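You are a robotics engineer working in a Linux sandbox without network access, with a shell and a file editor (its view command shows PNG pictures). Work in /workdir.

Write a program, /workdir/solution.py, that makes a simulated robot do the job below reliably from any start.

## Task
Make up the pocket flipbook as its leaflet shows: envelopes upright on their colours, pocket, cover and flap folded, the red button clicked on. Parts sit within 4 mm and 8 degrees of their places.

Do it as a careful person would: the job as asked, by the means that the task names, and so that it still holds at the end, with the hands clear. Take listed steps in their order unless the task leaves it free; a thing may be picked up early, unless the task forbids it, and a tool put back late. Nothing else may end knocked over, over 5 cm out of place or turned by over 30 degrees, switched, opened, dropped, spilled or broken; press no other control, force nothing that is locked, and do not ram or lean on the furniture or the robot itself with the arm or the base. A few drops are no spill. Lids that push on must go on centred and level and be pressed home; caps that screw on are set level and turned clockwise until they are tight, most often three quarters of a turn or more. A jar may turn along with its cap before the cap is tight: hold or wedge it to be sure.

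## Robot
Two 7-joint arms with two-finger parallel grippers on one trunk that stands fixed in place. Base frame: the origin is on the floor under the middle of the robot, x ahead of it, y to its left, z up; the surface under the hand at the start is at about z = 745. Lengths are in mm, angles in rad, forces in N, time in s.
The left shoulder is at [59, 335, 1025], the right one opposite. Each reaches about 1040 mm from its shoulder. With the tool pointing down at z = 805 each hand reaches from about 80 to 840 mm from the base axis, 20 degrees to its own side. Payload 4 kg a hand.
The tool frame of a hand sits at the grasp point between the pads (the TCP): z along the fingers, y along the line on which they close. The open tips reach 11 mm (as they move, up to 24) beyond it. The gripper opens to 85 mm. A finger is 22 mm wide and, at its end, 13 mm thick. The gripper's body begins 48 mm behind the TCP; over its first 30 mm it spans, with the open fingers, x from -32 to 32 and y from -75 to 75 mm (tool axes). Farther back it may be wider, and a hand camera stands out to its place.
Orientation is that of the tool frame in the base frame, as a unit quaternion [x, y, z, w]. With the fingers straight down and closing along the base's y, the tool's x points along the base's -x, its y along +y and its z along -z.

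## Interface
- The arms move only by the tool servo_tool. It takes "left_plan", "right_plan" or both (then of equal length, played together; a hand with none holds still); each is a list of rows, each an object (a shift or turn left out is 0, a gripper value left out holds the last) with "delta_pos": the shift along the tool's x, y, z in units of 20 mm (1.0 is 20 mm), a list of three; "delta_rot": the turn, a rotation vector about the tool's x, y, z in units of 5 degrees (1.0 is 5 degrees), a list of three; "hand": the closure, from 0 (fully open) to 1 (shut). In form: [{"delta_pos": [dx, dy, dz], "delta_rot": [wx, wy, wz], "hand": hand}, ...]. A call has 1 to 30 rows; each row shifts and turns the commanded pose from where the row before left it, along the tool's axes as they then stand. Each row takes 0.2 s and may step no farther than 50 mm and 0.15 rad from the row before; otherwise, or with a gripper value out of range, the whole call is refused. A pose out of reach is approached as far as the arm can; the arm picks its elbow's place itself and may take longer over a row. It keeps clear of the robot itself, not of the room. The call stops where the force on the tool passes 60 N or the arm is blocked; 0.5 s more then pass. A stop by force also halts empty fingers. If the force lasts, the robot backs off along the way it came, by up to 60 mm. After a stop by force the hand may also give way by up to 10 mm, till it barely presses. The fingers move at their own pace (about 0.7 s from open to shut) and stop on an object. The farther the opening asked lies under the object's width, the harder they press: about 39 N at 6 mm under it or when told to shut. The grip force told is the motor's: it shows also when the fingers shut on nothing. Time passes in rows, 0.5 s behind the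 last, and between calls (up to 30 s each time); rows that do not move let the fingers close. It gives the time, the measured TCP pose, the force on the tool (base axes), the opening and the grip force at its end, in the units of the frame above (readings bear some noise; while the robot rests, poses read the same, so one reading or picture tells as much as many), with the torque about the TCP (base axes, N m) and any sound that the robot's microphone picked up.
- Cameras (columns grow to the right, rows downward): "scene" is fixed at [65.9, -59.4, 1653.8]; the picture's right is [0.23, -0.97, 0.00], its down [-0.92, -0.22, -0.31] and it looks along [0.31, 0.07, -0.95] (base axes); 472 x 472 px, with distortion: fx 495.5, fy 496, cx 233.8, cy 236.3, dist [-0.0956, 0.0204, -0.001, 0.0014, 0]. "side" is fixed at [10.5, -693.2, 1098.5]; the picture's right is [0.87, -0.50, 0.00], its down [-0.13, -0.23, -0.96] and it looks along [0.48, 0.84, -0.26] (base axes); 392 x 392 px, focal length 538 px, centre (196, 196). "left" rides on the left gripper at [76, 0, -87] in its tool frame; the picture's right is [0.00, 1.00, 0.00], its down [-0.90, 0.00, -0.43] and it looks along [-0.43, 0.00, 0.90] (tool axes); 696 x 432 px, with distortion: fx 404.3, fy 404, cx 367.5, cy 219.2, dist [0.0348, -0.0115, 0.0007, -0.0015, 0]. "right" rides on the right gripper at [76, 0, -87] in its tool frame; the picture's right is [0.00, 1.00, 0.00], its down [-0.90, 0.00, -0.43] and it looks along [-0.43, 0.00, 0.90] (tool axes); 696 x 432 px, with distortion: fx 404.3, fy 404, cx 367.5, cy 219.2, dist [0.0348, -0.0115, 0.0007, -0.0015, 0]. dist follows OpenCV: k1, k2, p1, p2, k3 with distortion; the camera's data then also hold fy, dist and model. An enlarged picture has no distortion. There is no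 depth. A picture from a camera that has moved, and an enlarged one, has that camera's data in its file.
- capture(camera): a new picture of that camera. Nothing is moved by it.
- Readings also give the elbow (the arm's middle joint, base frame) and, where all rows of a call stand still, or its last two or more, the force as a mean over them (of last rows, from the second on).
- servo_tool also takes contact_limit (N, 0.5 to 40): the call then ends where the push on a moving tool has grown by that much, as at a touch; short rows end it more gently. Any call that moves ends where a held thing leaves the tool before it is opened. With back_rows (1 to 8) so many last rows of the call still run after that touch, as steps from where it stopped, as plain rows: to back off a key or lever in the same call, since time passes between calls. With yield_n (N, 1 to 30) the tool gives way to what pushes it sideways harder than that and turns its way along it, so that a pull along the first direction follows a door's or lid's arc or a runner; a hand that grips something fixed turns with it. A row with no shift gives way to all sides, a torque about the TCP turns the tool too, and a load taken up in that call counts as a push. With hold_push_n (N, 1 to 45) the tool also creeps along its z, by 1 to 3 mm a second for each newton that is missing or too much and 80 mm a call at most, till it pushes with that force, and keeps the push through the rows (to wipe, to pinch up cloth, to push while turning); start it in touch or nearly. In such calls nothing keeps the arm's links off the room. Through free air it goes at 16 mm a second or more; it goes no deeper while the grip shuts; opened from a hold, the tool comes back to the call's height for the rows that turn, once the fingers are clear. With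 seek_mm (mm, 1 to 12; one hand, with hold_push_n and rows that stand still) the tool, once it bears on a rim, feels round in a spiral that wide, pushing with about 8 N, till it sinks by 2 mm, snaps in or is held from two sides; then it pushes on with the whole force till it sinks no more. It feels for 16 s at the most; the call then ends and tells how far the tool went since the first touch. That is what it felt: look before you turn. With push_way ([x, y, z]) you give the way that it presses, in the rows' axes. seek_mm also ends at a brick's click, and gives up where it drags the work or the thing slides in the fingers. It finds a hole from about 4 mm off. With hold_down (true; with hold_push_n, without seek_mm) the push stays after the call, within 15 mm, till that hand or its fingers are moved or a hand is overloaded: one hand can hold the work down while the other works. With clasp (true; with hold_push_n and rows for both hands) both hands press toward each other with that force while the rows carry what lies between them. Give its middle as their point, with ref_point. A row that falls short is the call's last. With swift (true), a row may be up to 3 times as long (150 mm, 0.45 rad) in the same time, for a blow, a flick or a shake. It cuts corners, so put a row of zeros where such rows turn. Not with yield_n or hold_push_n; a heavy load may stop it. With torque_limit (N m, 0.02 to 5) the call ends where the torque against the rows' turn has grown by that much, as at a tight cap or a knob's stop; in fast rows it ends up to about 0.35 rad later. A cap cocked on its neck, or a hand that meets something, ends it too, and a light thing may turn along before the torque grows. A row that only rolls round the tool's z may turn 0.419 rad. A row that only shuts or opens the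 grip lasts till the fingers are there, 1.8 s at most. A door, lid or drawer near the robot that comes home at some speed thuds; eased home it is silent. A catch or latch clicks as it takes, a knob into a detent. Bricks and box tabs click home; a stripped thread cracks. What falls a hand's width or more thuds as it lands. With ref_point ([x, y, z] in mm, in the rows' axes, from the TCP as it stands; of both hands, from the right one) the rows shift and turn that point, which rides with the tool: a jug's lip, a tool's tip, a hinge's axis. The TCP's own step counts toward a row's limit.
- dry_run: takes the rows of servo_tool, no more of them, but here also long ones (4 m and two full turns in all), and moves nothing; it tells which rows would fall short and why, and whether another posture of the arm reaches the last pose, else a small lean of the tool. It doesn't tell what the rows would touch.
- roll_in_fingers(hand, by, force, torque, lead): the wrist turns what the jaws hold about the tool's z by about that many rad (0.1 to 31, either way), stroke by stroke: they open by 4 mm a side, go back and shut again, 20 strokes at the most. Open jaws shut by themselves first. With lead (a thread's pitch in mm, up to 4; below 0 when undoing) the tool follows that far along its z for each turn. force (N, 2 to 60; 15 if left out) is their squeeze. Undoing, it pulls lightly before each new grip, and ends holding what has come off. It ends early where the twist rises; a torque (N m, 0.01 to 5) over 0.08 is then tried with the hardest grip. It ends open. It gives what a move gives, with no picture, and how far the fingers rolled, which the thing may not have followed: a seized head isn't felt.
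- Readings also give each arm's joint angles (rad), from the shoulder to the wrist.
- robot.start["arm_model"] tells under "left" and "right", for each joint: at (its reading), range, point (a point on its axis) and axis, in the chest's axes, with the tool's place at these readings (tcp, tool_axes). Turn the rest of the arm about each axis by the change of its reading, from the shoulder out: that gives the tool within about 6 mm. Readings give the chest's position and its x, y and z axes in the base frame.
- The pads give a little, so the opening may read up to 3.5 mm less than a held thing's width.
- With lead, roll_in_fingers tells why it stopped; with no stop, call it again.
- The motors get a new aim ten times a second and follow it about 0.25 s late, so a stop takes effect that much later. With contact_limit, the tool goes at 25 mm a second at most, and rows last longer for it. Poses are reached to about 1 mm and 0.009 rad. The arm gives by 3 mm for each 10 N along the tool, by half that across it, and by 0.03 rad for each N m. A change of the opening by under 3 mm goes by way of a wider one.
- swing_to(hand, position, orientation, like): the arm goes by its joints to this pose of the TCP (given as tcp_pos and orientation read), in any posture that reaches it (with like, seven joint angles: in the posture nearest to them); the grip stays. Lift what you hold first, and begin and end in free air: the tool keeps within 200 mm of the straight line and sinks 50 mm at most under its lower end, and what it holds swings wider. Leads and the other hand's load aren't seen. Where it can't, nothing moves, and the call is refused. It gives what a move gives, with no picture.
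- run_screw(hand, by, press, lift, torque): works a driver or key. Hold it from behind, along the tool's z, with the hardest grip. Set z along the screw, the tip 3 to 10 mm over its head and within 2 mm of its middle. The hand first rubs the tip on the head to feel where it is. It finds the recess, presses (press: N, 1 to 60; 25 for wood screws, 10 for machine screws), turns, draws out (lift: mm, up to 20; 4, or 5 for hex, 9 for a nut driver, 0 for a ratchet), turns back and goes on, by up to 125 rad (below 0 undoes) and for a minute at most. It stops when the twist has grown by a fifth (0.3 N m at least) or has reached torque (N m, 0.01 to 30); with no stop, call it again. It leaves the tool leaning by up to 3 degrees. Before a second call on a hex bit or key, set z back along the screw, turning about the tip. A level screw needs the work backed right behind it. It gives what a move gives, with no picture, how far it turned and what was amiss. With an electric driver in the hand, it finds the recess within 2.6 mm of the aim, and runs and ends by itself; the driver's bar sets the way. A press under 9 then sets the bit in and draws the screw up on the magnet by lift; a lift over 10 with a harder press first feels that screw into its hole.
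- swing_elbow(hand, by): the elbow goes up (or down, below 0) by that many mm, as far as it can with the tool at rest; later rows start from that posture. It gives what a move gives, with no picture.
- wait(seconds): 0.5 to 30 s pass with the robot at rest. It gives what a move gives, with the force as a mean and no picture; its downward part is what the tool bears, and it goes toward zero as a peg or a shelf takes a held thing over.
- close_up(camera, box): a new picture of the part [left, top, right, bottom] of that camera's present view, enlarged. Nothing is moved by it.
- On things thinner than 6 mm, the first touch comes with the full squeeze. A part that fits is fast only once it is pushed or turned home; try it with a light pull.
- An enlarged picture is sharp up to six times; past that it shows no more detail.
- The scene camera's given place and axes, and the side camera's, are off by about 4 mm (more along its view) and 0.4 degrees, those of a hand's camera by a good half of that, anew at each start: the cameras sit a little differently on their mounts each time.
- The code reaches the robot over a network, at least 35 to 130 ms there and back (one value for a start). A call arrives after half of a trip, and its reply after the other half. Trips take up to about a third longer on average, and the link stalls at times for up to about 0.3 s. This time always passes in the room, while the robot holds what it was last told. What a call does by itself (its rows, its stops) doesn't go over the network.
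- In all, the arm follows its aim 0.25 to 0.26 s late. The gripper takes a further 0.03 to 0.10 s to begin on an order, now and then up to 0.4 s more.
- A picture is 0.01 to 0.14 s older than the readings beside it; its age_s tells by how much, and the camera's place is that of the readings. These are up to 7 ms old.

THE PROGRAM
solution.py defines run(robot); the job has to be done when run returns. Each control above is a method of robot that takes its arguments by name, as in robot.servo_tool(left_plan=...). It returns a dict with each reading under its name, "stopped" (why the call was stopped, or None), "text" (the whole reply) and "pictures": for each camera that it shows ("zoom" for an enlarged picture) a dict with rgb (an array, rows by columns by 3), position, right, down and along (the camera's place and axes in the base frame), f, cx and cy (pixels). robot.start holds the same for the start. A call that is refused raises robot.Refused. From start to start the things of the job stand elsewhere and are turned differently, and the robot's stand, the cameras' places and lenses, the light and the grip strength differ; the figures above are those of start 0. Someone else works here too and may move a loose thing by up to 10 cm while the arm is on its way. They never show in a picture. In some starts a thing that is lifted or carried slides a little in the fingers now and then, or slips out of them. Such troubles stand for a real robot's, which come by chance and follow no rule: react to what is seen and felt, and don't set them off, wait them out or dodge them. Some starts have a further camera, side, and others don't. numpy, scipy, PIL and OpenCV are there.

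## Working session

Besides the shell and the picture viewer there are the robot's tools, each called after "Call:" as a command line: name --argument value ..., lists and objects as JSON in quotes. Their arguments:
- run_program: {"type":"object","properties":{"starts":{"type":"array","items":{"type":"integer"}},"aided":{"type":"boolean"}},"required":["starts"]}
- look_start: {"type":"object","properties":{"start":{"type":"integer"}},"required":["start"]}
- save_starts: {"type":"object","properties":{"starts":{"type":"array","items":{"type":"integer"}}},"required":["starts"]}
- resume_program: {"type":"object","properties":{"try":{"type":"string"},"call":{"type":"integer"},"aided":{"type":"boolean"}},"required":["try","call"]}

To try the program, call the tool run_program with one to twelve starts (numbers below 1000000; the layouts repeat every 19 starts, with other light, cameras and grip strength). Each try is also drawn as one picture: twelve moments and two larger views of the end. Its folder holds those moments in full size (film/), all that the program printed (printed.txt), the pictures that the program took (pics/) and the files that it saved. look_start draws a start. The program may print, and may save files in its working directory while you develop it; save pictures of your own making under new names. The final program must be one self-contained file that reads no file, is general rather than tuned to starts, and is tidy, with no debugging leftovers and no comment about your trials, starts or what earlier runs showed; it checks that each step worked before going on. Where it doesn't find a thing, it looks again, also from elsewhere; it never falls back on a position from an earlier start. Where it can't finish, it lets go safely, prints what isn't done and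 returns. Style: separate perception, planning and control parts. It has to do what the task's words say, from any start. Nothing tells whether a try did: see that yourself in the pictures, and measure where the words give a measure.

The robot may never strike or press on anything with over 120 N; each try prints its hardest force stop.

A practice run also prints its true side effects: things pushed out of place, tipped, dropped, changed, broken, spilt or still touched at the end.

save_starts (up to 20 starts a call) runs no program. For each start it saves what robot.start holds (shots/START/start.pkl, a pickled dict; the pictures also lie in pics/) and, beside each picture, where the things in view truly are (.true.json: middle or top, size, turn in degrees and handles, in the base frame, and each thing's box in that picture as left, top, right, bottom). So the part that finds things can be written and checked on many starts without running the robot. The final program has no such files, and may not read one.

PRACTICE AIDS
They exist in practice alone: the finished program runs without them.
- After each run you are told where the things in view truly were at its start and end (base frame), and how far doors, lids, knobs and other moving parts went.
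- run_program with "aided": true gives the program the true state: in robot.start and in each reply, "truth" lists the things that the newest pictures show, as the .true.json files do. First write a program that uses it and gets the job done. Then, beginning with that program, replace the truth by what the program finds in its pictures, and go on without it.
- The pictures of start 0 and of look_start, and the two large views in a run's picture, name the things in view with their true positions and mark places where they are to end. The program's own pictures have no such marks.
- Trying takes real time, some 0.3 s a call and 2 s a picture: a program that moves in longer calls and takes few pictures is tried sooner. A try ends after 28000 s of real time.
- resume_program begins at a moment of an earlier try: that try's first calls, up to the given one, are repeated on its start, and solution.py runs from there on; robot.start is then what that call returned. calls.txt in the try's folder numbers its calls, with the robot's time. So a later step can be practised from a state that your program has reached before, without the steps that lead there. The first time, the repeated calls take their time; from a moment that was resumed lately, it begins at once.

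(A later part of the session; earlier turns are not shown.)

```bash
cd /workdir && wc -l src/*.py && cat src/f_job.py
```

```text
  163 src/a_geom.py
  159 src/b_view.py
  284 src/b_w_fit.py
  139 src/c_kin.py
   36 src/d_hand.py
  376 src/d_plan.py
  208 src/e_ctl.py
  141 src/f_find.py
  452 src/f_job.py
   83 src/x_dev.py
 2041 total


class Job:
    """The leaflet's steps."""

    def __init__(self, robot):
        self.room = Room()
        self.body = Body(robot, self.room)
        self.finder = Finder(robot, self.body, self.room)
        self.eyes, self.planner = self.finder.eyes, self.body.planner
        self.left, self.right = self.body.arms.values()
        self.goal, self.flap_azimuth = None, None
        self.carrier, self.taken_at, self.span = None, None, None

    @property
    def book(self):
        return self.finder.book

    def steps(self):
        return [("finding the parts", self.finder.survey), ("making room", self.make_room),
                *[("the " + LABELS[colour], partial(self.put_envelope, colour)) for colour in COLOURS],
                ("the pocket", self.fold_pocket), ("the cover", self.fold_cover), ("the flap", self.fold_flap),
                ("the button", self.put_button), ("the last check", self.inspect)]

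    def let_go(self):
        """Put back what is carried, and take both hands away."""
        if self.carrier:
            with suppress(Failed):
                self.body.approach(self.carrier, self.taken_at, None)
            self.carrier.touch(-100 * UP, 2, 4)
            self.release()
        for arm in (self.left, self.right):
            self.body.rise(arm, 70)
        for arm in (self.left, self.right):
            self.body.park(arm)

    # ---------------------------------------------------------------- taking things

    def reach_for(self, name, plan, hands=HANDS):
        """Bring a hand over a thing and see it from there. plan(thing) gives (hand, grip, span, later poses)."""
        for _ in range(6):
            guess = self.finder.things[name]
            hand, grip, span, later = plan(guess)
            arm = self.body.make_way(hand, hands)
            self.body.travel(arm, [backed(grip, 75), grip, *later], span + GRIP_PLAY)
            if not self.finder.see(name, self.eyes.view(hand)):
                self.finder.find(name, hands)
                continue
            thing = self.finder.things[name]
            distance, turned = guess.offset(thing)
            if distance < (4 if name in self.finder.lifted else 12) and turned < 15 \
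                    and abs(thing.height - guess.height) < 4:
                return arm, thing.pose(guess.local_pose(grip)), span
        raise Failed(f"the hand did not get over the {LABELS[name]}")

    def take(self, name, arm, grip, span):
        """Come down to a grip, close the fingers and lift; True if they then hold the thing."""
        arm.go(backed(grip, 22), step=25)
        if not self.finder.still_there(name, self.eyes.view(arm.name)):
            return False
        if name == "button":
            self.close_on_button(arm, grip)
        else:
            grip = self.close_on_envelope(arm, grip, span, 3 * (name in self.finder.lifted))
        self.finder.lifted.add(name)
        if arm.holds(span) and not arm.shift(22 * UP, step=8) and arm.holds(span):
            self.carrier, self.taken_at, self.span = arm, grip, span
            return True
        arm.grip(span + GRIP_PLAY)
        self.planner.balked.append(grip)
        return False

    def close_on_button(self, arm, grip):
        if not arm.go(grip, step=5, contact_limit=3):
            arm.settle(grip)
            arm.grip(0)

    def close_on_envelope(self, arm, grip, span, doubt):
        """Close at a grip, or deeper by `doubt` if there is room; gives the grip that it came to.

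        Where the ground is in the way, the fingers skim it and squeeze gently, lest they climb the envelope.
        One of them then holds the book down while the other peels the envelope off.
        """
        growth = tip_reach(span) - tip_reach(arm.width)
        if not arm.go(backed(grip, -doubt - growth), step=5, contact_limit=2.5):
            grip = backed(grip, -doubt / 2)
            arm.settle(grip)
            arm.grip(span - 4)
        elif (grip[0] - arm.pos) @ grip[1][:, 2] + growth < 7:
            arm.level()
            arm.go(backed((arm.aim, arm.aim_rot), growth - 0.3))
            arm.grip(span - 3)
            if arm.holds(span):
                arm.rock(np.sign((self.book.at([-45, 0, 0]) - arm.pos) @ arm.rot[:, 1]), 9, turn_step=0.03)
        return grip

    def still_carried(self, name):
        """Whether the thing is still between the fingers; if not, it is expected under the hand."""
        arm = self.carrier
        if not arm.holds(self.span):
            turned = Rotation.from_matrix(arm.rot @ self.taken_at[1].T).as_euler("zyx", degrees=True)[0]
            self.finder.things[name] = Frame(*arm.pos[:2], self.finder.things[name].yaw + turned, 30)
            self.carrier = None
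        return bool(self.carrier)

    def release(self, play=GRIP_PLAY):
        self.carrier.grip(self.span + play)
        self.body.rise(self.carrier)
        self.carrier = None

    # ---------------------------------------------------------------- making room

    def make_room(self, insist=False):
        """Put the book and the button where both hands can get at them. A hemmed-in button waits, unless it can't."""
        if not self.goal or self.goal.offset(self.book)[0] > 20:
            self.goal, self.flap_azimuth = self.planner.book_place(self.book)
        goal, azimuth = self.goal, self.flap_azimuth
        for _ in range(6):
            place = self.planner.button_place(self.finder.things["button"], self.book, goal, azimuth)
            if place and (insist or self.staging_grip(self.finder.things["button"], place)[0] < 10):
                self.move_button(place)
            elif (not place and np.any(np.array(goal.offset(self.book)) > (3, 2))
                  and self.planner.book_cost(self.book, azimuth) > self.planner.book_cost(goal, azimuth) + 2):
                self.slide_book(goal)
                self.finder.find_book()
            else:
                return

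    def staging_grip(self, button, place):
        waiting = [thing for thing in self.finder.things.values() if thing.height == REST_TOP]
        return self.planner.button_grip(HANDS, [button, place], 0,
                                        open_book_blocks(self.book) + envelope_blocks(waiting))

    def move_button(self, place):
        def plan(button):
            _, hand, azimuth = self.staging_grip(button, place)
            grip, goal = (over_button(frame.origin, azimuth, 0) for frame in (button, place))
            return hand, grip, BUTTON_WIDTH, [goal]

        arm, grip, span = self.reach_for("button", plan)
        if self.take("button", arm, grip, span):
            goal = place.origin + grip[0] - self.finder.things["button"].origin, grip[1]
            arm.follow([raised(grip, 28), raised(goal, 28), raised(goal, 6)], step=20)
            if self.still_carried("button"):
                arm.touch(-14 * UP, 2)
                self.release()
                self.finder.things["button"] = place
        self.finder.find("button")

    def slide_book(self, goal):
        """Drag the book along the table with two fingertips on its back."""
        book = self.book
        hand, grip = self.planner.slide_grip(book, goal)
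        arm = self.body.make_way(hand)
        self.body.approach(arm, book.pose(grip), FULL_OPEN, [goal.pose(grip)], above=22)
        self.finder.see_book(self.eyes.view(hand))
        if book.offset(self.book)[0] < 5 and arm.touch(-28 * UP, 2):
            drag = goal.at(grip[0]) - book.at(grip[0])
            arm.level()
            arm.press(6, along=[drag + 1.5 * drag / max(1, np.linalg.norm(drag))], turned=wrap(goal.yaw - book.yaw))
            self.finder.book = goal
        self.body.rise(arm)

    # ---------------------------------------------------------------- the envelopes

    def put_envelope(self, colour):
        def plan(envelope):
            target = self.finder.slot(colour)
            clinging = any(envelope.offset(self.finder.slot(patch))[0] < 25 for patch in COLOURS)
            hand, grip, span = self.planner.envelope_grip(envelope, target, self.finder.ground(colour), clinging)
            return hand, envelope.pose(grip), span, [target.pose(grip)]

        for _ in range(8):
            arm, *grip = self.reach_for(colour, plan)
            distance, turned = self.finder.things[colour].offset(self.finder.slot(colour))
            laid = distance < 2.5 and turned < 4 or self.take(colour, arm, *grip) and self.lay_envelope(arm, colour)
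            if laid and self.press_envelope(arm, colour):
                return
        raise Failed(f"the {LABELS[colour]} did not come to lie on its colour")

    def lay_envelope(self, arm, colour):
        """Carry an envelope to its colour and let it down; True if that was done."""
        def in_hand(points):
            return arm.pos + (points - grip[0]) @ grip[1] @ arm.rot.T

        grip = self.finder.things[colour].local_pose(self.taken_at)
        lookout = self.book.moved(*(31 * grip[1][:2, 0] - [45, 0]), 0, 35).pose(grip)
        for pose in (lookout, raised(lookout, 50)):
            arm.go(pose, step=25)
            if not self.still_carried(colour):
                return False
            view = self.eyes.view(arm.name)
            view.hide(in_hand(box_points((-31, 31), (-25, 25), (0, 3), 4)), 4)
            if self.finder.see_book(view):
                break
        position, axes = self.finder.slot(colour).pose(grip)
        arm.follow([(position + 32 * UP, axes), (position + 13 * UP, axes)], step=20)
        snowflake = find_snowflake(self.eyes.view(arm.name), colour, in_hand(SNOWFLAKE), 14)
        if not self.still_carried(colour):
            return False
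        slid = np.zeros(3) if snowflake is None else snowflake - in_hand(SNOWFLAKE)
        arm.settle((position - slid + 8 * UP, axes), step=10)
        arm.touch(-15 * UP, 2)
        self.release(7)
        self.finder.things[colour] = self.finder.slot(colour)
        return True

    def envelope_offset(self, colour, view):
        """How far the snowflake lies from where it belongs."""
        wanted = self.finder.slot(colour).at(SNOWFLAKE)
        snowflake = find_snowflake(view, colour, wanted, 12)
        return np.inf if snowflake is None else np.linalg.norm(snowflake - wanted)

    def press_envelope(self, arm, colour):
        view = self.eyes.view(arm.name)
        self.finder.see_book(view)
        if self.envelope_offset(colour, view) > 3.2:
            return False
        arm.grip(0)
        arm.go(tips_at(self.finder.slot(colour).at([0, 0, 10]), arm.aim_rot), step=15)
        arm.touch(-16 * UP, 3)
        arm.press(9)
        self.body.rise(arm)
        return True

    # ---------------------------------------------------------------- the folds

    def way(self, poses):
        return [self.book.pose(pose) for pose in poses]

    def fold_pocket(self):
        """The left hand holds the book; the right one folds the pocket and keeps it down."""
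        for _ in range(3):
            self.finder.find("button")
            self.finder.find_book()
            self.make_room(insist=True)
            self.body.approach(self.body.make_way("left"), self.book.pose(BOOK_HOLD), 0, above=12)
            if self.envelope_offset("cream", self.eyes.view("left")) < 6:
                self.left.hold(22, 20)
                self.sweep_pocket()
                self.left.shift(10 * UP, step=2)
                for view in self.finder.views_of_book(["left"]):
                    if self.finder.see_book(view) and shows_pocket_folded(view, self.book):
                        return
            self.let_go()
        raise Failed("the pocket did not fold over")

    def sweep_pocket(self):
        """Lift the pocket's edge with the side of a fingertip, and push the pocket over."""
        book, right = self.book, self.right
        self.body.approach(right, book.pose(POCKET_START), 0, self.way([POCKET_HOLD, FLAP_HOLD]))
        right.settle(book.pose(POCKET_START), step=4)
        if right.touch(16 * book.v, 2, 1):
            right.press(2.5, book.v, POCKET.arc(20, 50, 3) @ book.rot.T, lead=2)
        right.follow(self.way(POCKET_STAND), step=5)
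        self.square_gusset()
        right.follow(self.way(POCKET_SWEEP), step=5)
        right.hold(22)

    def square_gusset(self):
        """Bear on the foot of the upright pocket and draw it up, so that it bends on both of its scores."""
        right, inward = self.right, self.book.v
        right.touch(-6 * UP, 1.5, 1)
        right.press(7, inward, lead=7)
        start = right.pos
        for lift in (2, 2, 0.7, 0.5, 0.5, 0.5):
            if (right.pos - start) @ inward < POCKET.strip - 0.8:
                right.press(7, inward, [lift * UP], step=1, lead=0)

    def crease(self, arm, fold, pose, opening, angles, later):
        """Slide a fingertip along the table to a panel's edge and lift the edge, so that the panel stays raised."""
        book = self.book
        self.body.approach(arm, book.pose(pose), opening, self.way(later))
        arm.touch(-14 * UP, 1.5)
        inward = -book.rot @ fold.out
        arm.press(1.5, along=[(10 + 0.14 * fold.point(0, angles[0], fold.length, 0)[2]) * inward], step=2, lead=0)
        arm.press(2.5, inward, fold.arc(*angles, 8) @ book.rot.T, step=fold.length / 14, lead=1)

    def land(self, arm, fold, way, force, height, rubs):
        """Lay a raised panel on the pin with the shut fingers; True once their tips have sunk to a height.

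        A panel that stays on top of the pin is rubbed inward by each of `rubs` in turn, and at last let up again.
        """
        inward = -self.book.rot @ fold.out
        arm.follow(way, step=2.5, contact_limit=3)
        arm.aim_rot = way[-1][1]
        arm.press(force)
        start = arm.pos
        for rub in rubs:
            if arm.tip[2] > TABLE + height:
                arm.press(force, along=[1.2 * (rub - (arm.pos - start) @ inward) * inward], step=0.4, lead=1)
        if arm.tip[2] < TABLE + height:
            return True
        arm.follow(way[-3::-1], step=3)
        return False

    def fold_cover(self):
        """The left hand stands the cover and its spine up, lays the cover on the pin and keeps it down."""
        left, right = self.left, self.right
        self.pinch_cover()
        left.follow(self.way(SPINE_BEND), step=3)
        right.shift(12 * UP, step=3)
        right.go(self.book.pose(raised(POCKET_TIP_HOLD, 8)), step=4)
        right.hold(14)
        left.grip(40)
        left.go(backed((left.aim, left.aim_rot), 46), step=10)
        left.follow(self.way(COVER_ROUND), step=12, width=0)
        left.trim()
        left.follow(self.way(COVER_SWEEP), step=5, contact_limit=2.5)
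        right.shift(5 * UP, step=2)
        right.follow(self.way(POCKET_LEAVE), step=4)
        right.hold(14, 24)
        if not any(self.land(left, COVER, self.way(COVER_LAND), 7, 11.3, COVER_RUBS) for _ in range(3)):
            raise Failed("the cover's hole did not go on the stud")
        left.press(COVER_PRESS, stay=True)

    def pinch_cover(self):
        """Get a finger under the cover, raise it, and take it between the fingers."""
        left = self.left
        for _ in range(3):
            if self.finder.cover_angle < 15:
                self.crease(left, COVER, COVER_CREASE, 64, (self.finder.cover_angle, 74), [COVER_FORK, COVER_HOLD])
                left.shift(10 * self.book.rot @ COVER.along(70), step=4)
            else:
                self.body.approach(left, self.book.pose(COVER_RETURN[0]), 50, self.way([COVER_FORK, COVER_HOLD]))
            left.follow(self.way(COVER_RETURN), step=15, width=50)
            left.trim()
            left.follow(self.way(COVER_RAISE), step=5, contact_limit=5)
            left.trim()
            left.grip(0)
            if left.width > 3:
                return
            self.body.rise(left, 100)
            any(map(self.finder.see_book, self.finder.views_of_book(["left"])))
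        raise Failed("the cover did not come between the fingers")

    def fold_flap(self):
        """The right hand stands the flap and its wing up, lays the flap on the pin and keeps it down."""
        right, sweep = self.right, flap_sweep(self.flap_azimuth)
        for _ in range(4):
            flap_is_down = right.tip[2] < TABLE + 11
            right.shift(10 * UP, step=3)
            if flap_is_down:
                self.follow_pin()
                self.raise_flap()
            self.body.rise(right)
            self.follow_pin()
            self.body.approach(right, self.book.pose(sweep[0]), 0, self.way(sweep[1:]))
            right.settle(self.book.pose(sweep[0]), step=10)
            if self.land(right, FLAP, self.way(flap_landing(self.flap_azimuth)), 6, 15, FLAP_RUBS) \
                    and shows_book_shut(self.eyes.view("left"), self.book):
                right.press(8, stay=True)
                self.left.shift(12 * UP, step=3)
                return
        raise Failed("the flap's hole did not go on the stud")

    def raise_flap(self):
        right = self.right
        self.crease(right, FLAP, FLAP_CREASE, 24, (8, 70), [FLAP_FORK])
        right.follow(self.way([raised(FLAP_FORK, 22), FLAP_FORK]), step=15, width=36)
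        right.trim()
        right.follow(self.way(FLAP_RAISE), step=2.5, contact_limit=6)
        right.go(backed((right.aim, right.aim_rot), 45), step=8)

    def follow_pin(self):
        """Look at the pin, and take the book to have shifted with it."""
        near = self.book.at(PIN)
        for pose in (None, *self.way(PIN_LOOKS)):
            if pose:
                self.body.travel(self.right, [pose], 50)
            pin = find_pin(self.eyes.view("right" if pose else "left", near), near, 10)
            if pin is not None:
                self.finder.book = Frame(*(self.book.origin + pin - near)[:2], self.book.yaw)
                return
        raise Failed("the stud does not show")

    # ---------------------------------------------------------------- the button

    def put_button(self):
        left = self.left
        press = self.book.pose(button_press(self.flap_azimuth))

        def plan(button):
            _, hand, azimuth = self.planner.button_grip(["left"], [button], BUTTON_LEAN, closed_book_blocks(self.book),
                                                        self.body.beside(left), press)
            return hand, over_button(button.origin, azimuth, BUTTON_LEAN), BUTTON_WIDTH, [press]

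        for _ in range(5):
            _, grip, span = self.reach_for("button", plan, ["left"])
            foot = grip[1].T @ (self.finder.things["button"].origin - grip[0])
            if self.take("button", left, grip, span) and self.click_button(press, foot * [1, 0, 1]):
                self.release()
                return
        raise Failed("the button did not click on")

    def click_button(self, press, foot):
        """Carry the button, whose foot is at a point of the tool's axes, to the pin and press it on."""
        left, axes = self.left, press[1]
        self.body.travel(left, [raised(press, 45), press])
        for height in (25, 32, 20):
            left.settle(raised(press, height), step=10)
            if not self.still_carried("button"):
                return False
            near, position = self.book.at(PIN), left.pos + left.rot @ foot
            view = self.eyes.view("left", near + 8 * UP, 35)
            view.free[:] = 1
            pin = find_pin(view, near, 10)
            button = measure_button(view, Frame(*position[:2], 0, position[2] - TABLE), held=True)
            if pin is not None and button:
                foot = left.rot.T @ (button.origin - left.pos)
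                return self.feel_for_pin((np.r_[pin[:2], TABLE + PIN[2] + 3] - axes @ foot, axes), foot)
        raise Failed("the stud and the button do not show")

    def feel_for_pin(self, start, foot):
        """Let the button down at one spot after another round a pose, and press where it sinks; True at the click."""
        left = self.left
        left.clicked = False
        for offset in PROBES:
            left.settle((start[0] + offset, start[1]), within=0.3, step=5)
            left.touch(-14 * UP, 2.5, 1)
            if left.clicked or (left.pos + left.rot @ foot)[2] - TABLE < PIN[2] - 2.5:
                left.press(10, lead=5)
                if left.clicked:
                    return True
            left.go((np.r_[left.aim[:2], start[0][2]], start[1]), step=3)
            if not self.still_carried("button"):
                return False
        raise Failed("the button did not find the stud")

    def inspect(self):
        """With the hands off, see that the book stays shut and the button on its pin."""
        self.let_go()
        seat = self.book.moved(*PIN[:2], 0, BUTTON_SEAT)
        for view in self.finder.views_of_book(HANDS):
            button = measure_button(view, seat)
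            if button and button.offset(seat)[0] < 10 and shows_book_shut(view, self.book):
                return self.let_go()
        raise Failed("the book does not show shut and buttoned")


def run(robot):
    job = Job(robot)
    steps = job.steps()
    for done, (_, step) in enumerate(steps):
        try:
            step()
        except (Failed, robot.Refused) as error:
            print(f"Stopped, as {error}. Not done: {', '.join(name for name, _ in steps[done:])}.")
            with suppress(Failed, robot.Refused):
                job.let_go()
            return
    print("The flipbook is made up.")
```

```bash
cd /workdir && cat src/d_plan.py
```

```text
def fork(point, axes, width, fold):
    """The pose of open fingers whose outer one, seen from the book, has its inner tip at a point."""
    return point - axes @ [0, np.sign(axes[:, 1] @ fold.out) * width / 2, tip_reach(width)], axes


def behind(fold, axes, strip_angle, angle, reach, side):
    """The pose in which the shut fingers touch a panel's outside."""
    tips = np.array([[x, y, z] for x in (-9, 9) for y, z in ((-5, 24), (5, 24), (-12.5, 17.5), (12.5, 17.5))])
    depth = ((tips @ axes.T - lowest_tip(axes)) @ fold.along(angle + 90)).max()
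    return pressing(fold.point(strip_angle, angle, reach, side, -0.5 - depth), axes)


def pinching(strip_angle, angle):
    """The pose in which the fingers pinch the raised cover."""
    return tips_at(COVER.point(strip_angle, angle, 50, COVER_SIDE, 1.6), tool(0, 90 - angle, 180))


def over_button(point, azimuth, lean):
    """The pose that holds the button with its foot at a point; the wrist and its camera lean toward the azimuth."""
    return tips_at(np.asarray(point, float) + 4.8 * UP, tool(azimuth + 90, lean, azimuth))


def over_envelope(roll=0, pitch=0, aside=0):
    """The pose that grips an envelope, in its frame, with the tips just under it; and the opening that it then has."""
    span, axes = ENVELOPE[roll // 90 % 2], tool(roll, pitch, 90)
    return tips_at(aside * axes[:, 0] - GRIP_DEPTH * UP, axes, span), span


def finger_room(pose, span, play, ground):
    """How far each finger could go under an envelope's underside, standing this wide of it, till it met the ground."""
    x, y, z = ((ground - pose[0]) @ pose[1]).T
    beyond = np.array([-y, y]) - (span + play) / 2
    room = z - tip_reach(span) + GRIP_DEPTH + 6.5 * (beyond > PAD + 1)
    return np.where((np.abs(x) < 12.5) & (beyond > 1) & (beyond < 14), room, 4).min(1).clip(max=4)


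def looking_at(point, azimuth, height=135.0):
    """An upright pose above a point, with the camera toward an azimuth."""
    return np.array([*point[:2], TABLE + height]), tool(azimuth + 90)


def parked(model):
    return looking_at([330, 430 * model.outward], 180, 275)


def calibration_poses(outward, turned):
    """Poses over the book, in its frame: the camera on the hand's own side, upright and leaning, and then in front."""
    side = 90 + 95 * outward + turned
    return [(np.array([-30, 0, 135]), tool(side + 90)), backed(tips_at([-30, 0, 0], tool(side + 90, 22, side)), 80),
            (np.array([-30, 0, 135]), tool(5 * outward + turned))]


def flap_axes(azimuth):
    """The right hand's axes as it lays the flap down and holds it, leaning far out of the button's way."""
    return tool(azimuth + 112, 40, azimuth)


# The hands' axes, places and ways at the book, in its frame. A panel's state is (strip's angle, panel's angle).
POCKET_SIDE, COVER_SIDE, SWEEP_SIDE, FLAP_SIDE, FLAP_HOLD_SIDE = 33.0, 30.0, 42.0, -22.0, -37.0
POCKET_AXES, SWEEP_AXES = tool(75, 32, 0), tool(-7, 32, 173)
BOOK_HOLD = pressing([-4, 35, 4], tool(0, 25, 180))

POCKET_START = pressing([POCKET_SIDE, -119.5, 2.5], tool(75, 12, 0))
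POCKET_STAND, POCKET_SWEEP = (
    [pressing(POCKET.point(strip, angle, reach, side) - 13.5 * V, tool(75, lean, 0)) for angle, reach, side, lean in way]
    for strip, way in ((10, ((90, 18, 33, 12), (90, 2, 33, 12))),
                       (90, ((105, 12, 32, 14), (120, 22, 30, 22), (135, 30, 28, 30), (150, 37, 28, 32),
                             (166, 44, 28, 32)))))
POCKET_HOLD = pressing([28, -31, 5], POCKET_AXES)
POCKET_TIP_HOLD = pressing([50, -40, 4], POCKET_AXES)
POCKET_LEAVE = [pressing(point, POCKET_AXES) for point in ([56, -42, 6], [66, -42, 16], [72, -35, 18], [72, 20, 18])]
FLAP_HOLD = pressing([72, 20, 1], POCKET_AXES)

COVER_CREASE = fork(np.array([-141, COVER_SIDE, 0]), tool(0, 8, 180), 64, COVER)
COVER_RETURN, COVER_RAISE = (
    [fork(COVER.point(0, angle, reach, COVER_SIDE), tool(0, 25, 180), 50, COVER) for angle, reach in way]
    for way in (((55, 102), (30, 100), (6, 92)), ((10, 72), (25, 66), (40, 62), (52, 58))))
COVER_FORK = COVER_RETURN[-1]
COVER_RAISE.append(pinching(10, 86))
SPINE_BEND = [pinching(*state) for state in ((30, 94), (55, 99), (80, 100), (98, 100), (52, 98))]
COVER_ROUND, COVER_SWEEP, COVER_LAND = (
    [behind(COVER, SWEEP_AXES, *state, SWEEP_SIDE) for state in way] for way in (
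        ((50, 80, 103), (50, 55, 100), (50, 52, 66), (50, 70, 54), (55, 90, 52)),
        ((62, 105, 52), (66, 115, 50), (72, 125, 48), (78, 135, 45), (84, 145, 41), (88, 152, 39), (92, 158, 37),
         (94, 162, 37)),
        ((94, 163, 30), (95, 175, 30), (95, 189, 30))))
COVER_HOLD = pressing([-13, SWEEP_SIDE, 10], SWEEP_AXES)
COVER_RUBS, FLAP_RUBS = (1.5, 3, 4.5, 6, 8, -2, -4), (-1, -2, -3, 1.5, 3)
COVER_PRESS = 9.0  # Much more, or a corner of the finger instead of its level edge, unhooks the envelope underneath.

PIN_LOOKS = [tips_at([u, v, 80], tool(roll, 20, 0)) for u, v, roll in ((65, -12, 75), (60, -35, 50), (80, -12, 75))]
FLAP_CREASE = fork(np.array([95.5, FLAP_SIDE, 0]), tool(0, 8, 0), 24, FLAP)
FLAP_FORK, *FLAP_RAISE = (
    fork(np.asarray(point, float), tool(0, 25, 0), 36, FLAP) for point in
    [[96, FLAP_SIDE, 8], [90, FLAP_SIDE, 6]] + [FLAP.point(*state, FLAP_SIDE) for state in (
        (0, 14, 24), (4, 32, 18), (10, 48, 13), (25, 68, 12), (45, 88, 12), (65, 108, 13), (85, 125, 14),
        (98, 140, 14.5))])
FLAP_AZIMUTHS = (-90, -105, -120)

GRIP_PLAY, GRIP_DEPTH, BUTTON_LEAN = 9.0, 2.5, 17.0
BUTTON_WIDTH = 2 * BUTTON_RADIUS
ENVELOPE_GRIPS = [*product((0, 180), (0, 7, -7, -14), [0]), *product((90, 270), [0], [0]),
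                  *product(range(0, 360, 90), [0], (-11, 11))]
PROBES = [np.zeros(3)] + [radius * heading(angle + 12 * radius) for radius in (2.2, 4) for angle in range(0, 360, 60)]


def flap_sweep(azimuth):
    return [pressing(point, flap_axes(azimuth)) for point in ([80, FLAP_HOLD_SIDE, 22], [21, FLAP_HOLD_SIDE, 13])]


def flap_landing(azimuth):
    return [behind(FLAP, flap_axes(azimuth), *state, FLAP_HOLD_SIDE) for state in (
        (50, 80, 14), (62, 100, 15), (75, 120, 16), (86, 140, 18), (93, 152, 20), (95, 160, 21), (94, 170, 21),
        (92, 185, 21))]


def button_press(azimuth):
    """The left hand's pose with the button home, while the right one holds the flap leaning toward the azimuth."""
    return over_button([*PIN[:2], BUTTON_SEAT], azimuth + 195, BUTTON_LEAN)


def stations(azimuth):
    """The runs of poses that the folding takes, as (hand, opening, poses)."""
    return [("left", 0, [BOOK_HOLD, COVER_HOLD]), ("left", 64, [COVER_CREASE]), ("left", 50, [COVER_FORK]),
            ("right", 0, [POCKET_START, POCKET_HOLD, FLAP_HOLD]), ("right", 30, [FLAP_CREASE, FLAP_FORK]),
            ("right", 0, flap_sweep(azimuth)), ("left", 18, [button_press(azimuth)])]


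def thinned(points, gap):
    return points[np.unique(np.round(points / gap), axis=0, return_index=True)[1]]


@lru_cache(None)
def working_space(azimuth):
    """Points of the space that the hands take up during the folding, in the book's frame."""
    points = np.vstack([skin(pose, width) for _, width, poses in stations(azimuth) for pose in poses])
    low = points[:, 2] < 30
    return np.vstack([thinned(points[low], 3), thinned(points[~low & (points[:, 2] < LEAFLET_HEIGHT)], 14)])


def open_book_blocks(book):
    """The open book as blocks: (frame of the middle, half width, half depth, height)."""
    return [(book.moved(-46, 0), 89, 60, 10), (book.moved(65, 0), 23, 45, 14), (book.moved(27, -80), 11, 19, 13),
            (book.moved(0, -69), 39, 9, 6), (book.moved(*PIN[:2]), 5, 5, PIN[2])]


def closed_book_blocks(book):
    return [(book, 45, 62, PIN[2])]


def button_blocks(button):
    return [(button, BUTTON_RADIUS, BUTTON_RADIUS, BUTTON_HEIGHT)]


def envelope_blocks(envelopes):
    return [(Frame(*envelope.origin[:2], envelope.yaw), ENVELOPE[0] / 2, ENVELOPE[1] / 2, envelope.height + ENVELOPE_THICK)
            for envelope in envelopes]


def block_gap(points, blocks):
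    gaps = [np.linalg.norm(np.maximum(beyond, 0), axis=1) + np.minimum(beyond.max(1), 0)
            for frame, *size in blocks for beyond in [np.abs(frame.local(points)) - size]]
    return min((gap.min() for gap in gaps), default=np.inf)


def footprint(blocks):
    return np.vstack([frame.at(edges(corners(2 * width, 2 * depth))[0][::3]) for frame, width, depth, _ in blocks])


def shortfall(gap, wanted):
    return max(0.0, wanted - gap)


class Room:
    """What stands round the book: the rests, the leaflet, and a kit of tall parts left of the left rest."""

    def __init__(self):
        self.leaflet, self.rests, self.kit, self.table = None, [], [], None

    def furnish(self, book, envelopes, button):
        leaflet = self.leaflet
        self.rests = [(Frame(*e.origin[:2], e.yaw), 26, 40, REST_TOP) for e in envelopes if e.height == REST_TOP]
        known = [footprint(open_book_blocks(book) + button_blocks(button) + self.rests)]
        left = [frame.origin for frame, *_ in self.rests if book.local(frame.origin)[0] < -40]
        if left:
            self.kit = [(Frame(*np.mean(left, 0)[:2], (leaflet or book).yaw).moved(-260, 50), 200, 220, 120)]
        if leaflet:
            known.append(leaflet.at([[-LEAFLET_WIDTH / 2, 0, 0], [LEAFLET_WIDTH / 2, 0, 0]]))
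        self.table = ConvexHull(np.vstack(known)[:, :2]).equations

    def gap(self, points, more=()):
        gap = block_gap(points, [*self.rests, *more])
        if self.leaflet:
            u, v, z = self.leaflet.local(points).T
            cos, sin, _ = heading(LEAFLET_LEAN)
            beyond = [np.abs(u) - LEAFLET_WIDTH / 2, z * sin - v * cos, z - LEAFLET_HEIGHT, v - 200]
            gap = min(gap, np.max(beyond, 0).min() - LEAFLET_DOUBT)
        return gap

    def overhang(self, points):
        """How far points lie outside the part of the table that is known from the things on it."""
        return max(0.0, (np.atleast_2d(points)[:, :2] @ self.table[:, :2].T + self.table[:, 2]).max())


class Planner:
    """Chooses places, grips and routes."""

    def __init__(self, models, room):
        self.models, self.room = models, room
        self.balked = []

    def book_cost(self, book, azimuth):
        strain = sum(self.models[hand].strain([book.pose(pose) for pose in poses])
                     for hand, _, poses in stations(azimuth))
        return (strain + 2 * shortfall(self.room.gap(book.at(working_space(azimuth))), 7)
                + 2 * shortfall(self.room.gap(footprint(open_book_blocks(book)) + 6 * UP), 3)
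                + 0.5 * self.room.overhang(book.at([[-145, 30, 0], [100, -22, 0], [-43, -60, 0], [43, -60, 0]])))

    def book_place(self, book):
        """Where near its place the book leaves both hands room and reach, and the flap hand's lean for it."""
        def cost(move):
            u, v, yaw, azimuth = move
            if np.hypot(u, v) > 38 or abs(yaw) > 22 or azimuth not in FLAP_AZIMUTHS:
                return np.inf
            return (self.book_cost(book.moved(u, v, yaw), azimuth) + 0.02 * np.hypot(u, v) + 0.06 * abs(yaw)
                    - 0.02 * azimuth)

        cost = lru_cache(None)(cost)
        best = (0, 0, 0, FLAP_AZIMUTHS[1])
        for size in (12, 6, 3):
            steps = [np.array([size * u, size * v, 0, 0]) for u in (-1, 0, 1) for v in (-1, 0, 1)]
            steps += [sign * np.array(step) for sign in (1, -1) for step in ([0, 0, size // 3 * 2, 0], [0, 0, 0, 15])]
            while (better := min((tuple(best + step) for step in steps), key=cost)) != best \
                    and cost(better) < cost(best):
                best = better
        stay = min(((0, 0, 0, azimuth) for azimuth in FLAP_AZIMUTHS), key=cost)
        if cost(stay) < cost(best) + 2:
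            best = stay
        return book.moved(*best[:3]), int(best[3])

    def slide_grip(self, book, goal):
        """The hand, and its pose in the book's frame, that can drag the book to a goal."""
        def cost(choice):
            hand, grip = choice
            poses = [frame.pose(grip) for frame in (book, goal)]
            return (self.models[hand].strain([raised(poses[0], 80), *poses])
                    + sum(shortfall(self.room.gap(skin(pose, FULL_OPEN)[::5]), 10) for pose in poses))

        return min(product(HANDS, [tips_at([-5, 0, CARD_TOP], tool(roll), FULL_OPEN) for roll in (-90, 90)]), key=cost)

    def balks(self, pose):
        """How many grips like this one have failed."""
        return sum(np.linalg.norm(position - pose[0]) < 8 and angle_between(axes, pose[1]) < 0.5
                   for position, axes in self.balked)

    def envelope_grip(self, envelope, target, ground, clinging):
        """The hand, its pose in the envelope's frame, and its span, that suit both the envelope and its place.

        An envelope that may cling to a patch is rather taken across its depth, as it can then be peeled off.
        """
        def rooms(grip, span):
            return (finger_room(envelope.pose(grip), span, play, ground) for play in (GRIP_PLAY, 0))

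        def cost(choice):
            hand, (roll, pitch, aside) = choice
            model, (grip, span) = self.models[hand], over_envelope(roll, pitch, aside)
            pick, place = envelope.pose(grip), target.pose(grip)
            opened, closed = rooms(grip, span)
            room = min(*opened, *closed)
            return (model.strain([raised(pick, 75), pick, place]) - 0.004 * model.outward * pick[0][1]
                    + 2 * (roll != 0) + 0.3 * abs(pitch) + 0.1 * abs(aside) + 6 * self.balks(pick)
                    + 2 * shortfall(room, 2) + 10 * shortfall(room, -0.5) + 8 * shortfall(min(closed - opened), -0.5)
                    + 5 * shortfall(finger_room(place, span, 0, ground).min(), -4)
                    + 8 * (clinging and span == ENVELOPE[0])
                    + shortfall(self.room.gap(skin(pick, span + GRIP_PLAY)[::5] + 15 * UP), 3))

        ground = np.vstack([ground, Frame(*envelope.origin[:2], 0).at(sheet(120, 120, 0))])
        hand, style = min(product(self.models, ENVELOPE_GRIPS), key=cost)
        grip, span = over_envelope(*style)
        return hand, backed(grip, np.clip(GRIP_DEPTH - np.min([*rooms(grip, span)]), 0, GRIP_DEPTH)), span

    def look(self, point, hands, side, other=None):
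        """A hand and a pose from which it sees a point well, rather with the camera toward an azimuth than not."""
        def cost(choice):
            hand, azimuth, lean = choice
            pose = view_pose(azimuth, lean)
            crowd = shortfall(other.query(skin(pose, 60)[::5])[0].min(), 25) if other else 0
            model = self.models[hand]
            return (model.strain([pose]) + 0.02 * abs(wrap(azimuth - side)) + 0.2 * lean + 2 * crowd
                    + 2 * shortfall(self.room.gap(skin(pose, 60)[::5]), 20) - 0.004 * model.outward * point[1])

        def view_pose(azimuth, lean):
            return backed(tips_at([*point[:2], TABLE], tool(azimuth + 90, lean, azimuth)), 125)

        hand, azimuth, lean = min(product(hands, range(45, 316, 45), (0, 20)), key=cost)
        return hand, view_pose(azimuth, lean)

    def button_grip(self, hands, places, lean, blocks, other=None, then=None):
        """(cost, hand, azimuth) of the best grip on the button at each of `places` in turn."""
        def cost(hand, azimuth):
            poses = [over_button(place.origin, azimuth, lean) for place in places]
            points = np.vstack([skin(pose, BUTTON_WIDTH + GRIP_PLAY) for pose in poses])
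            total = self.models[hand].strain(poses + [then] if then else poses)
            total -= 0.003 * self.models[hand].outward * places[0].origin[1] * (len(hands) - 1)
            total += 2 * shortfall(self.room.gap(points, blocks + self.room.kit), 5)
            total += 6 * self.balks(poses[0])
            if other:
                total += 2 * shortfall(other.query(points[::3], distance_upper_bound=30)[0].min(), 20)
            return total + 0.3 * angle_between(poses[0][1], then[1] if then else tool(270))

        return min((cost(hand, azimuth), hand, azimuth) for hand in hands for azimuth in range(0, 360, 15))

    def button_place(self, button, book, goal, azimuth):
        """Where the button is out of the folding's way and in the left hand's reach at the end; None if it is so now."""
        right = self.models["right"]
        sweep = [goal.pose(pose) for pose in flap_sweep(azimuth)]
        posture = right.posture(*sweep[-1], right.best_swivel(sweep)[0])
        holder = cKDTree(skin(sweep[-1], 0) if posture is None else right.body(posture, 0))
        hands, press = goal.at(working_space(azimuth)), goal.pose(button_press(azimuth))

        def crowding(place, margin):
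            point = place.at([[0, 0, 5]])
            return 2 * (shortfall(block_gap(hands, button_blocks(place)), 8)
                        + shortfall(self.room.gap(point, open_book_blocks(book) + open_book_blocks(goal)), margin))

        def reach(place):
            return self.button_grip(["left"], [place], BUTTON_LEAN, closed_book_blocks(goal), holder, press)[0]

        best, best_cost = None, crowding(button, 13) + reach(button) - 3 + shortfall(60, goal.local(button.origin)[0])
        spots = [goal.moved(u, v) for u in range(-190, -9, 15) for v in (85, 100, 115, -85, -100, -115)]
        for place in sorted(spots, key=lambda spot: np.linalg.norm(spot.origin - goal.at([-80, 90, 0]))):
            cost = crowding(place, 22) + 2 * self.room.overhang(place.origin)
            if best_cost > 1 and cost < best_cost and (cost := cost + reach(place)) < best_cost:
                best, best_cost = Frame(*place.origin[:2], 0), cost
        return best

    def swivels(self, hand, joints, poses, other):
        """The few swivels of the elbow that suit a run of poses best, coming from these joint angles."""
        model, costs = self.models[hand], {}
        for swivel in range(-20, 81, 10):
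            ease = model.ease_along(poses, swivel)
            if ease > -0.2:
                postures = [model.posture(*pose, swivel) for pose in poses]
                forearm = np.vstack([model.forearm(posture) for posture in postures])
                gap = min(self.room.gap(forearm, self.room.kit), other.query(forearm, distance_upper_bound=40)[0].min())
                costs[swivel] = (60 * shortfall(ease, 0.4) + shortfall(gap, 30) + 0.04 * abs(swivel - 30)
                                 + 2 * np.abs(postures[0] - joints).max())
        return sorted(costs, key=costs.get)[:3]

    def routes(self, hand, joints, width, poses, other):
        """Ways through the air to the first of the poses, as lists of (pose, posture), the safest first."""
        model = self.models[hand]

        def clearances(postures):
            points = np.vstack([model.body(posture, width)[::4] for posture in postures])
            return np.array([self.room.gap(points), block_gap(points, self.room.kit), points[:, 2].min() - TABLE - PIN[2],
                             other.query(points, distance_upper_bound=30)[0].min()])

        off, tight = model.refined(joints, backed(model.forward(joints)[:2], 80)), []
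        for swivel in self.swivels(hand, joints, poses, other):
            goal, over, park = (model.reaching(pose, swivel) for pose in (poses[0], raised(poses[0], 90), parked(model)))
            aside = [np.r_[park[:4], wrist[4:]] for wrist in (joints, goal)]
            ends = clearances([joints, goal])
            for via in ([], [over], [off], [off, over], [off, *aside, over], [*aside, over], aside):
                if all(model.ease(posture) > -0.2 for posture in via):
                    way = [(model.forward(posture)[:2], posture) for posture in via] + [(poses[0], goal)]
                    gaps = clearances(np.vstack([np.linspace(a, b, int(np.abs(b - a).max() / 0.15) + 3)
                                                 for a, b in zip([joints, *via], [*via, goal])]))
                    lack = np.max(np.minimum(ends - 2, 15) - gaps)
                    if lack <= 0:
                        yield way
                    elif np.all(gaps > np.minimum(ends - 6, 0)):
                        tight.append((lack, way))
        yield from (way for _, way in sorted(tight, key=lambda item: item[0]))
```

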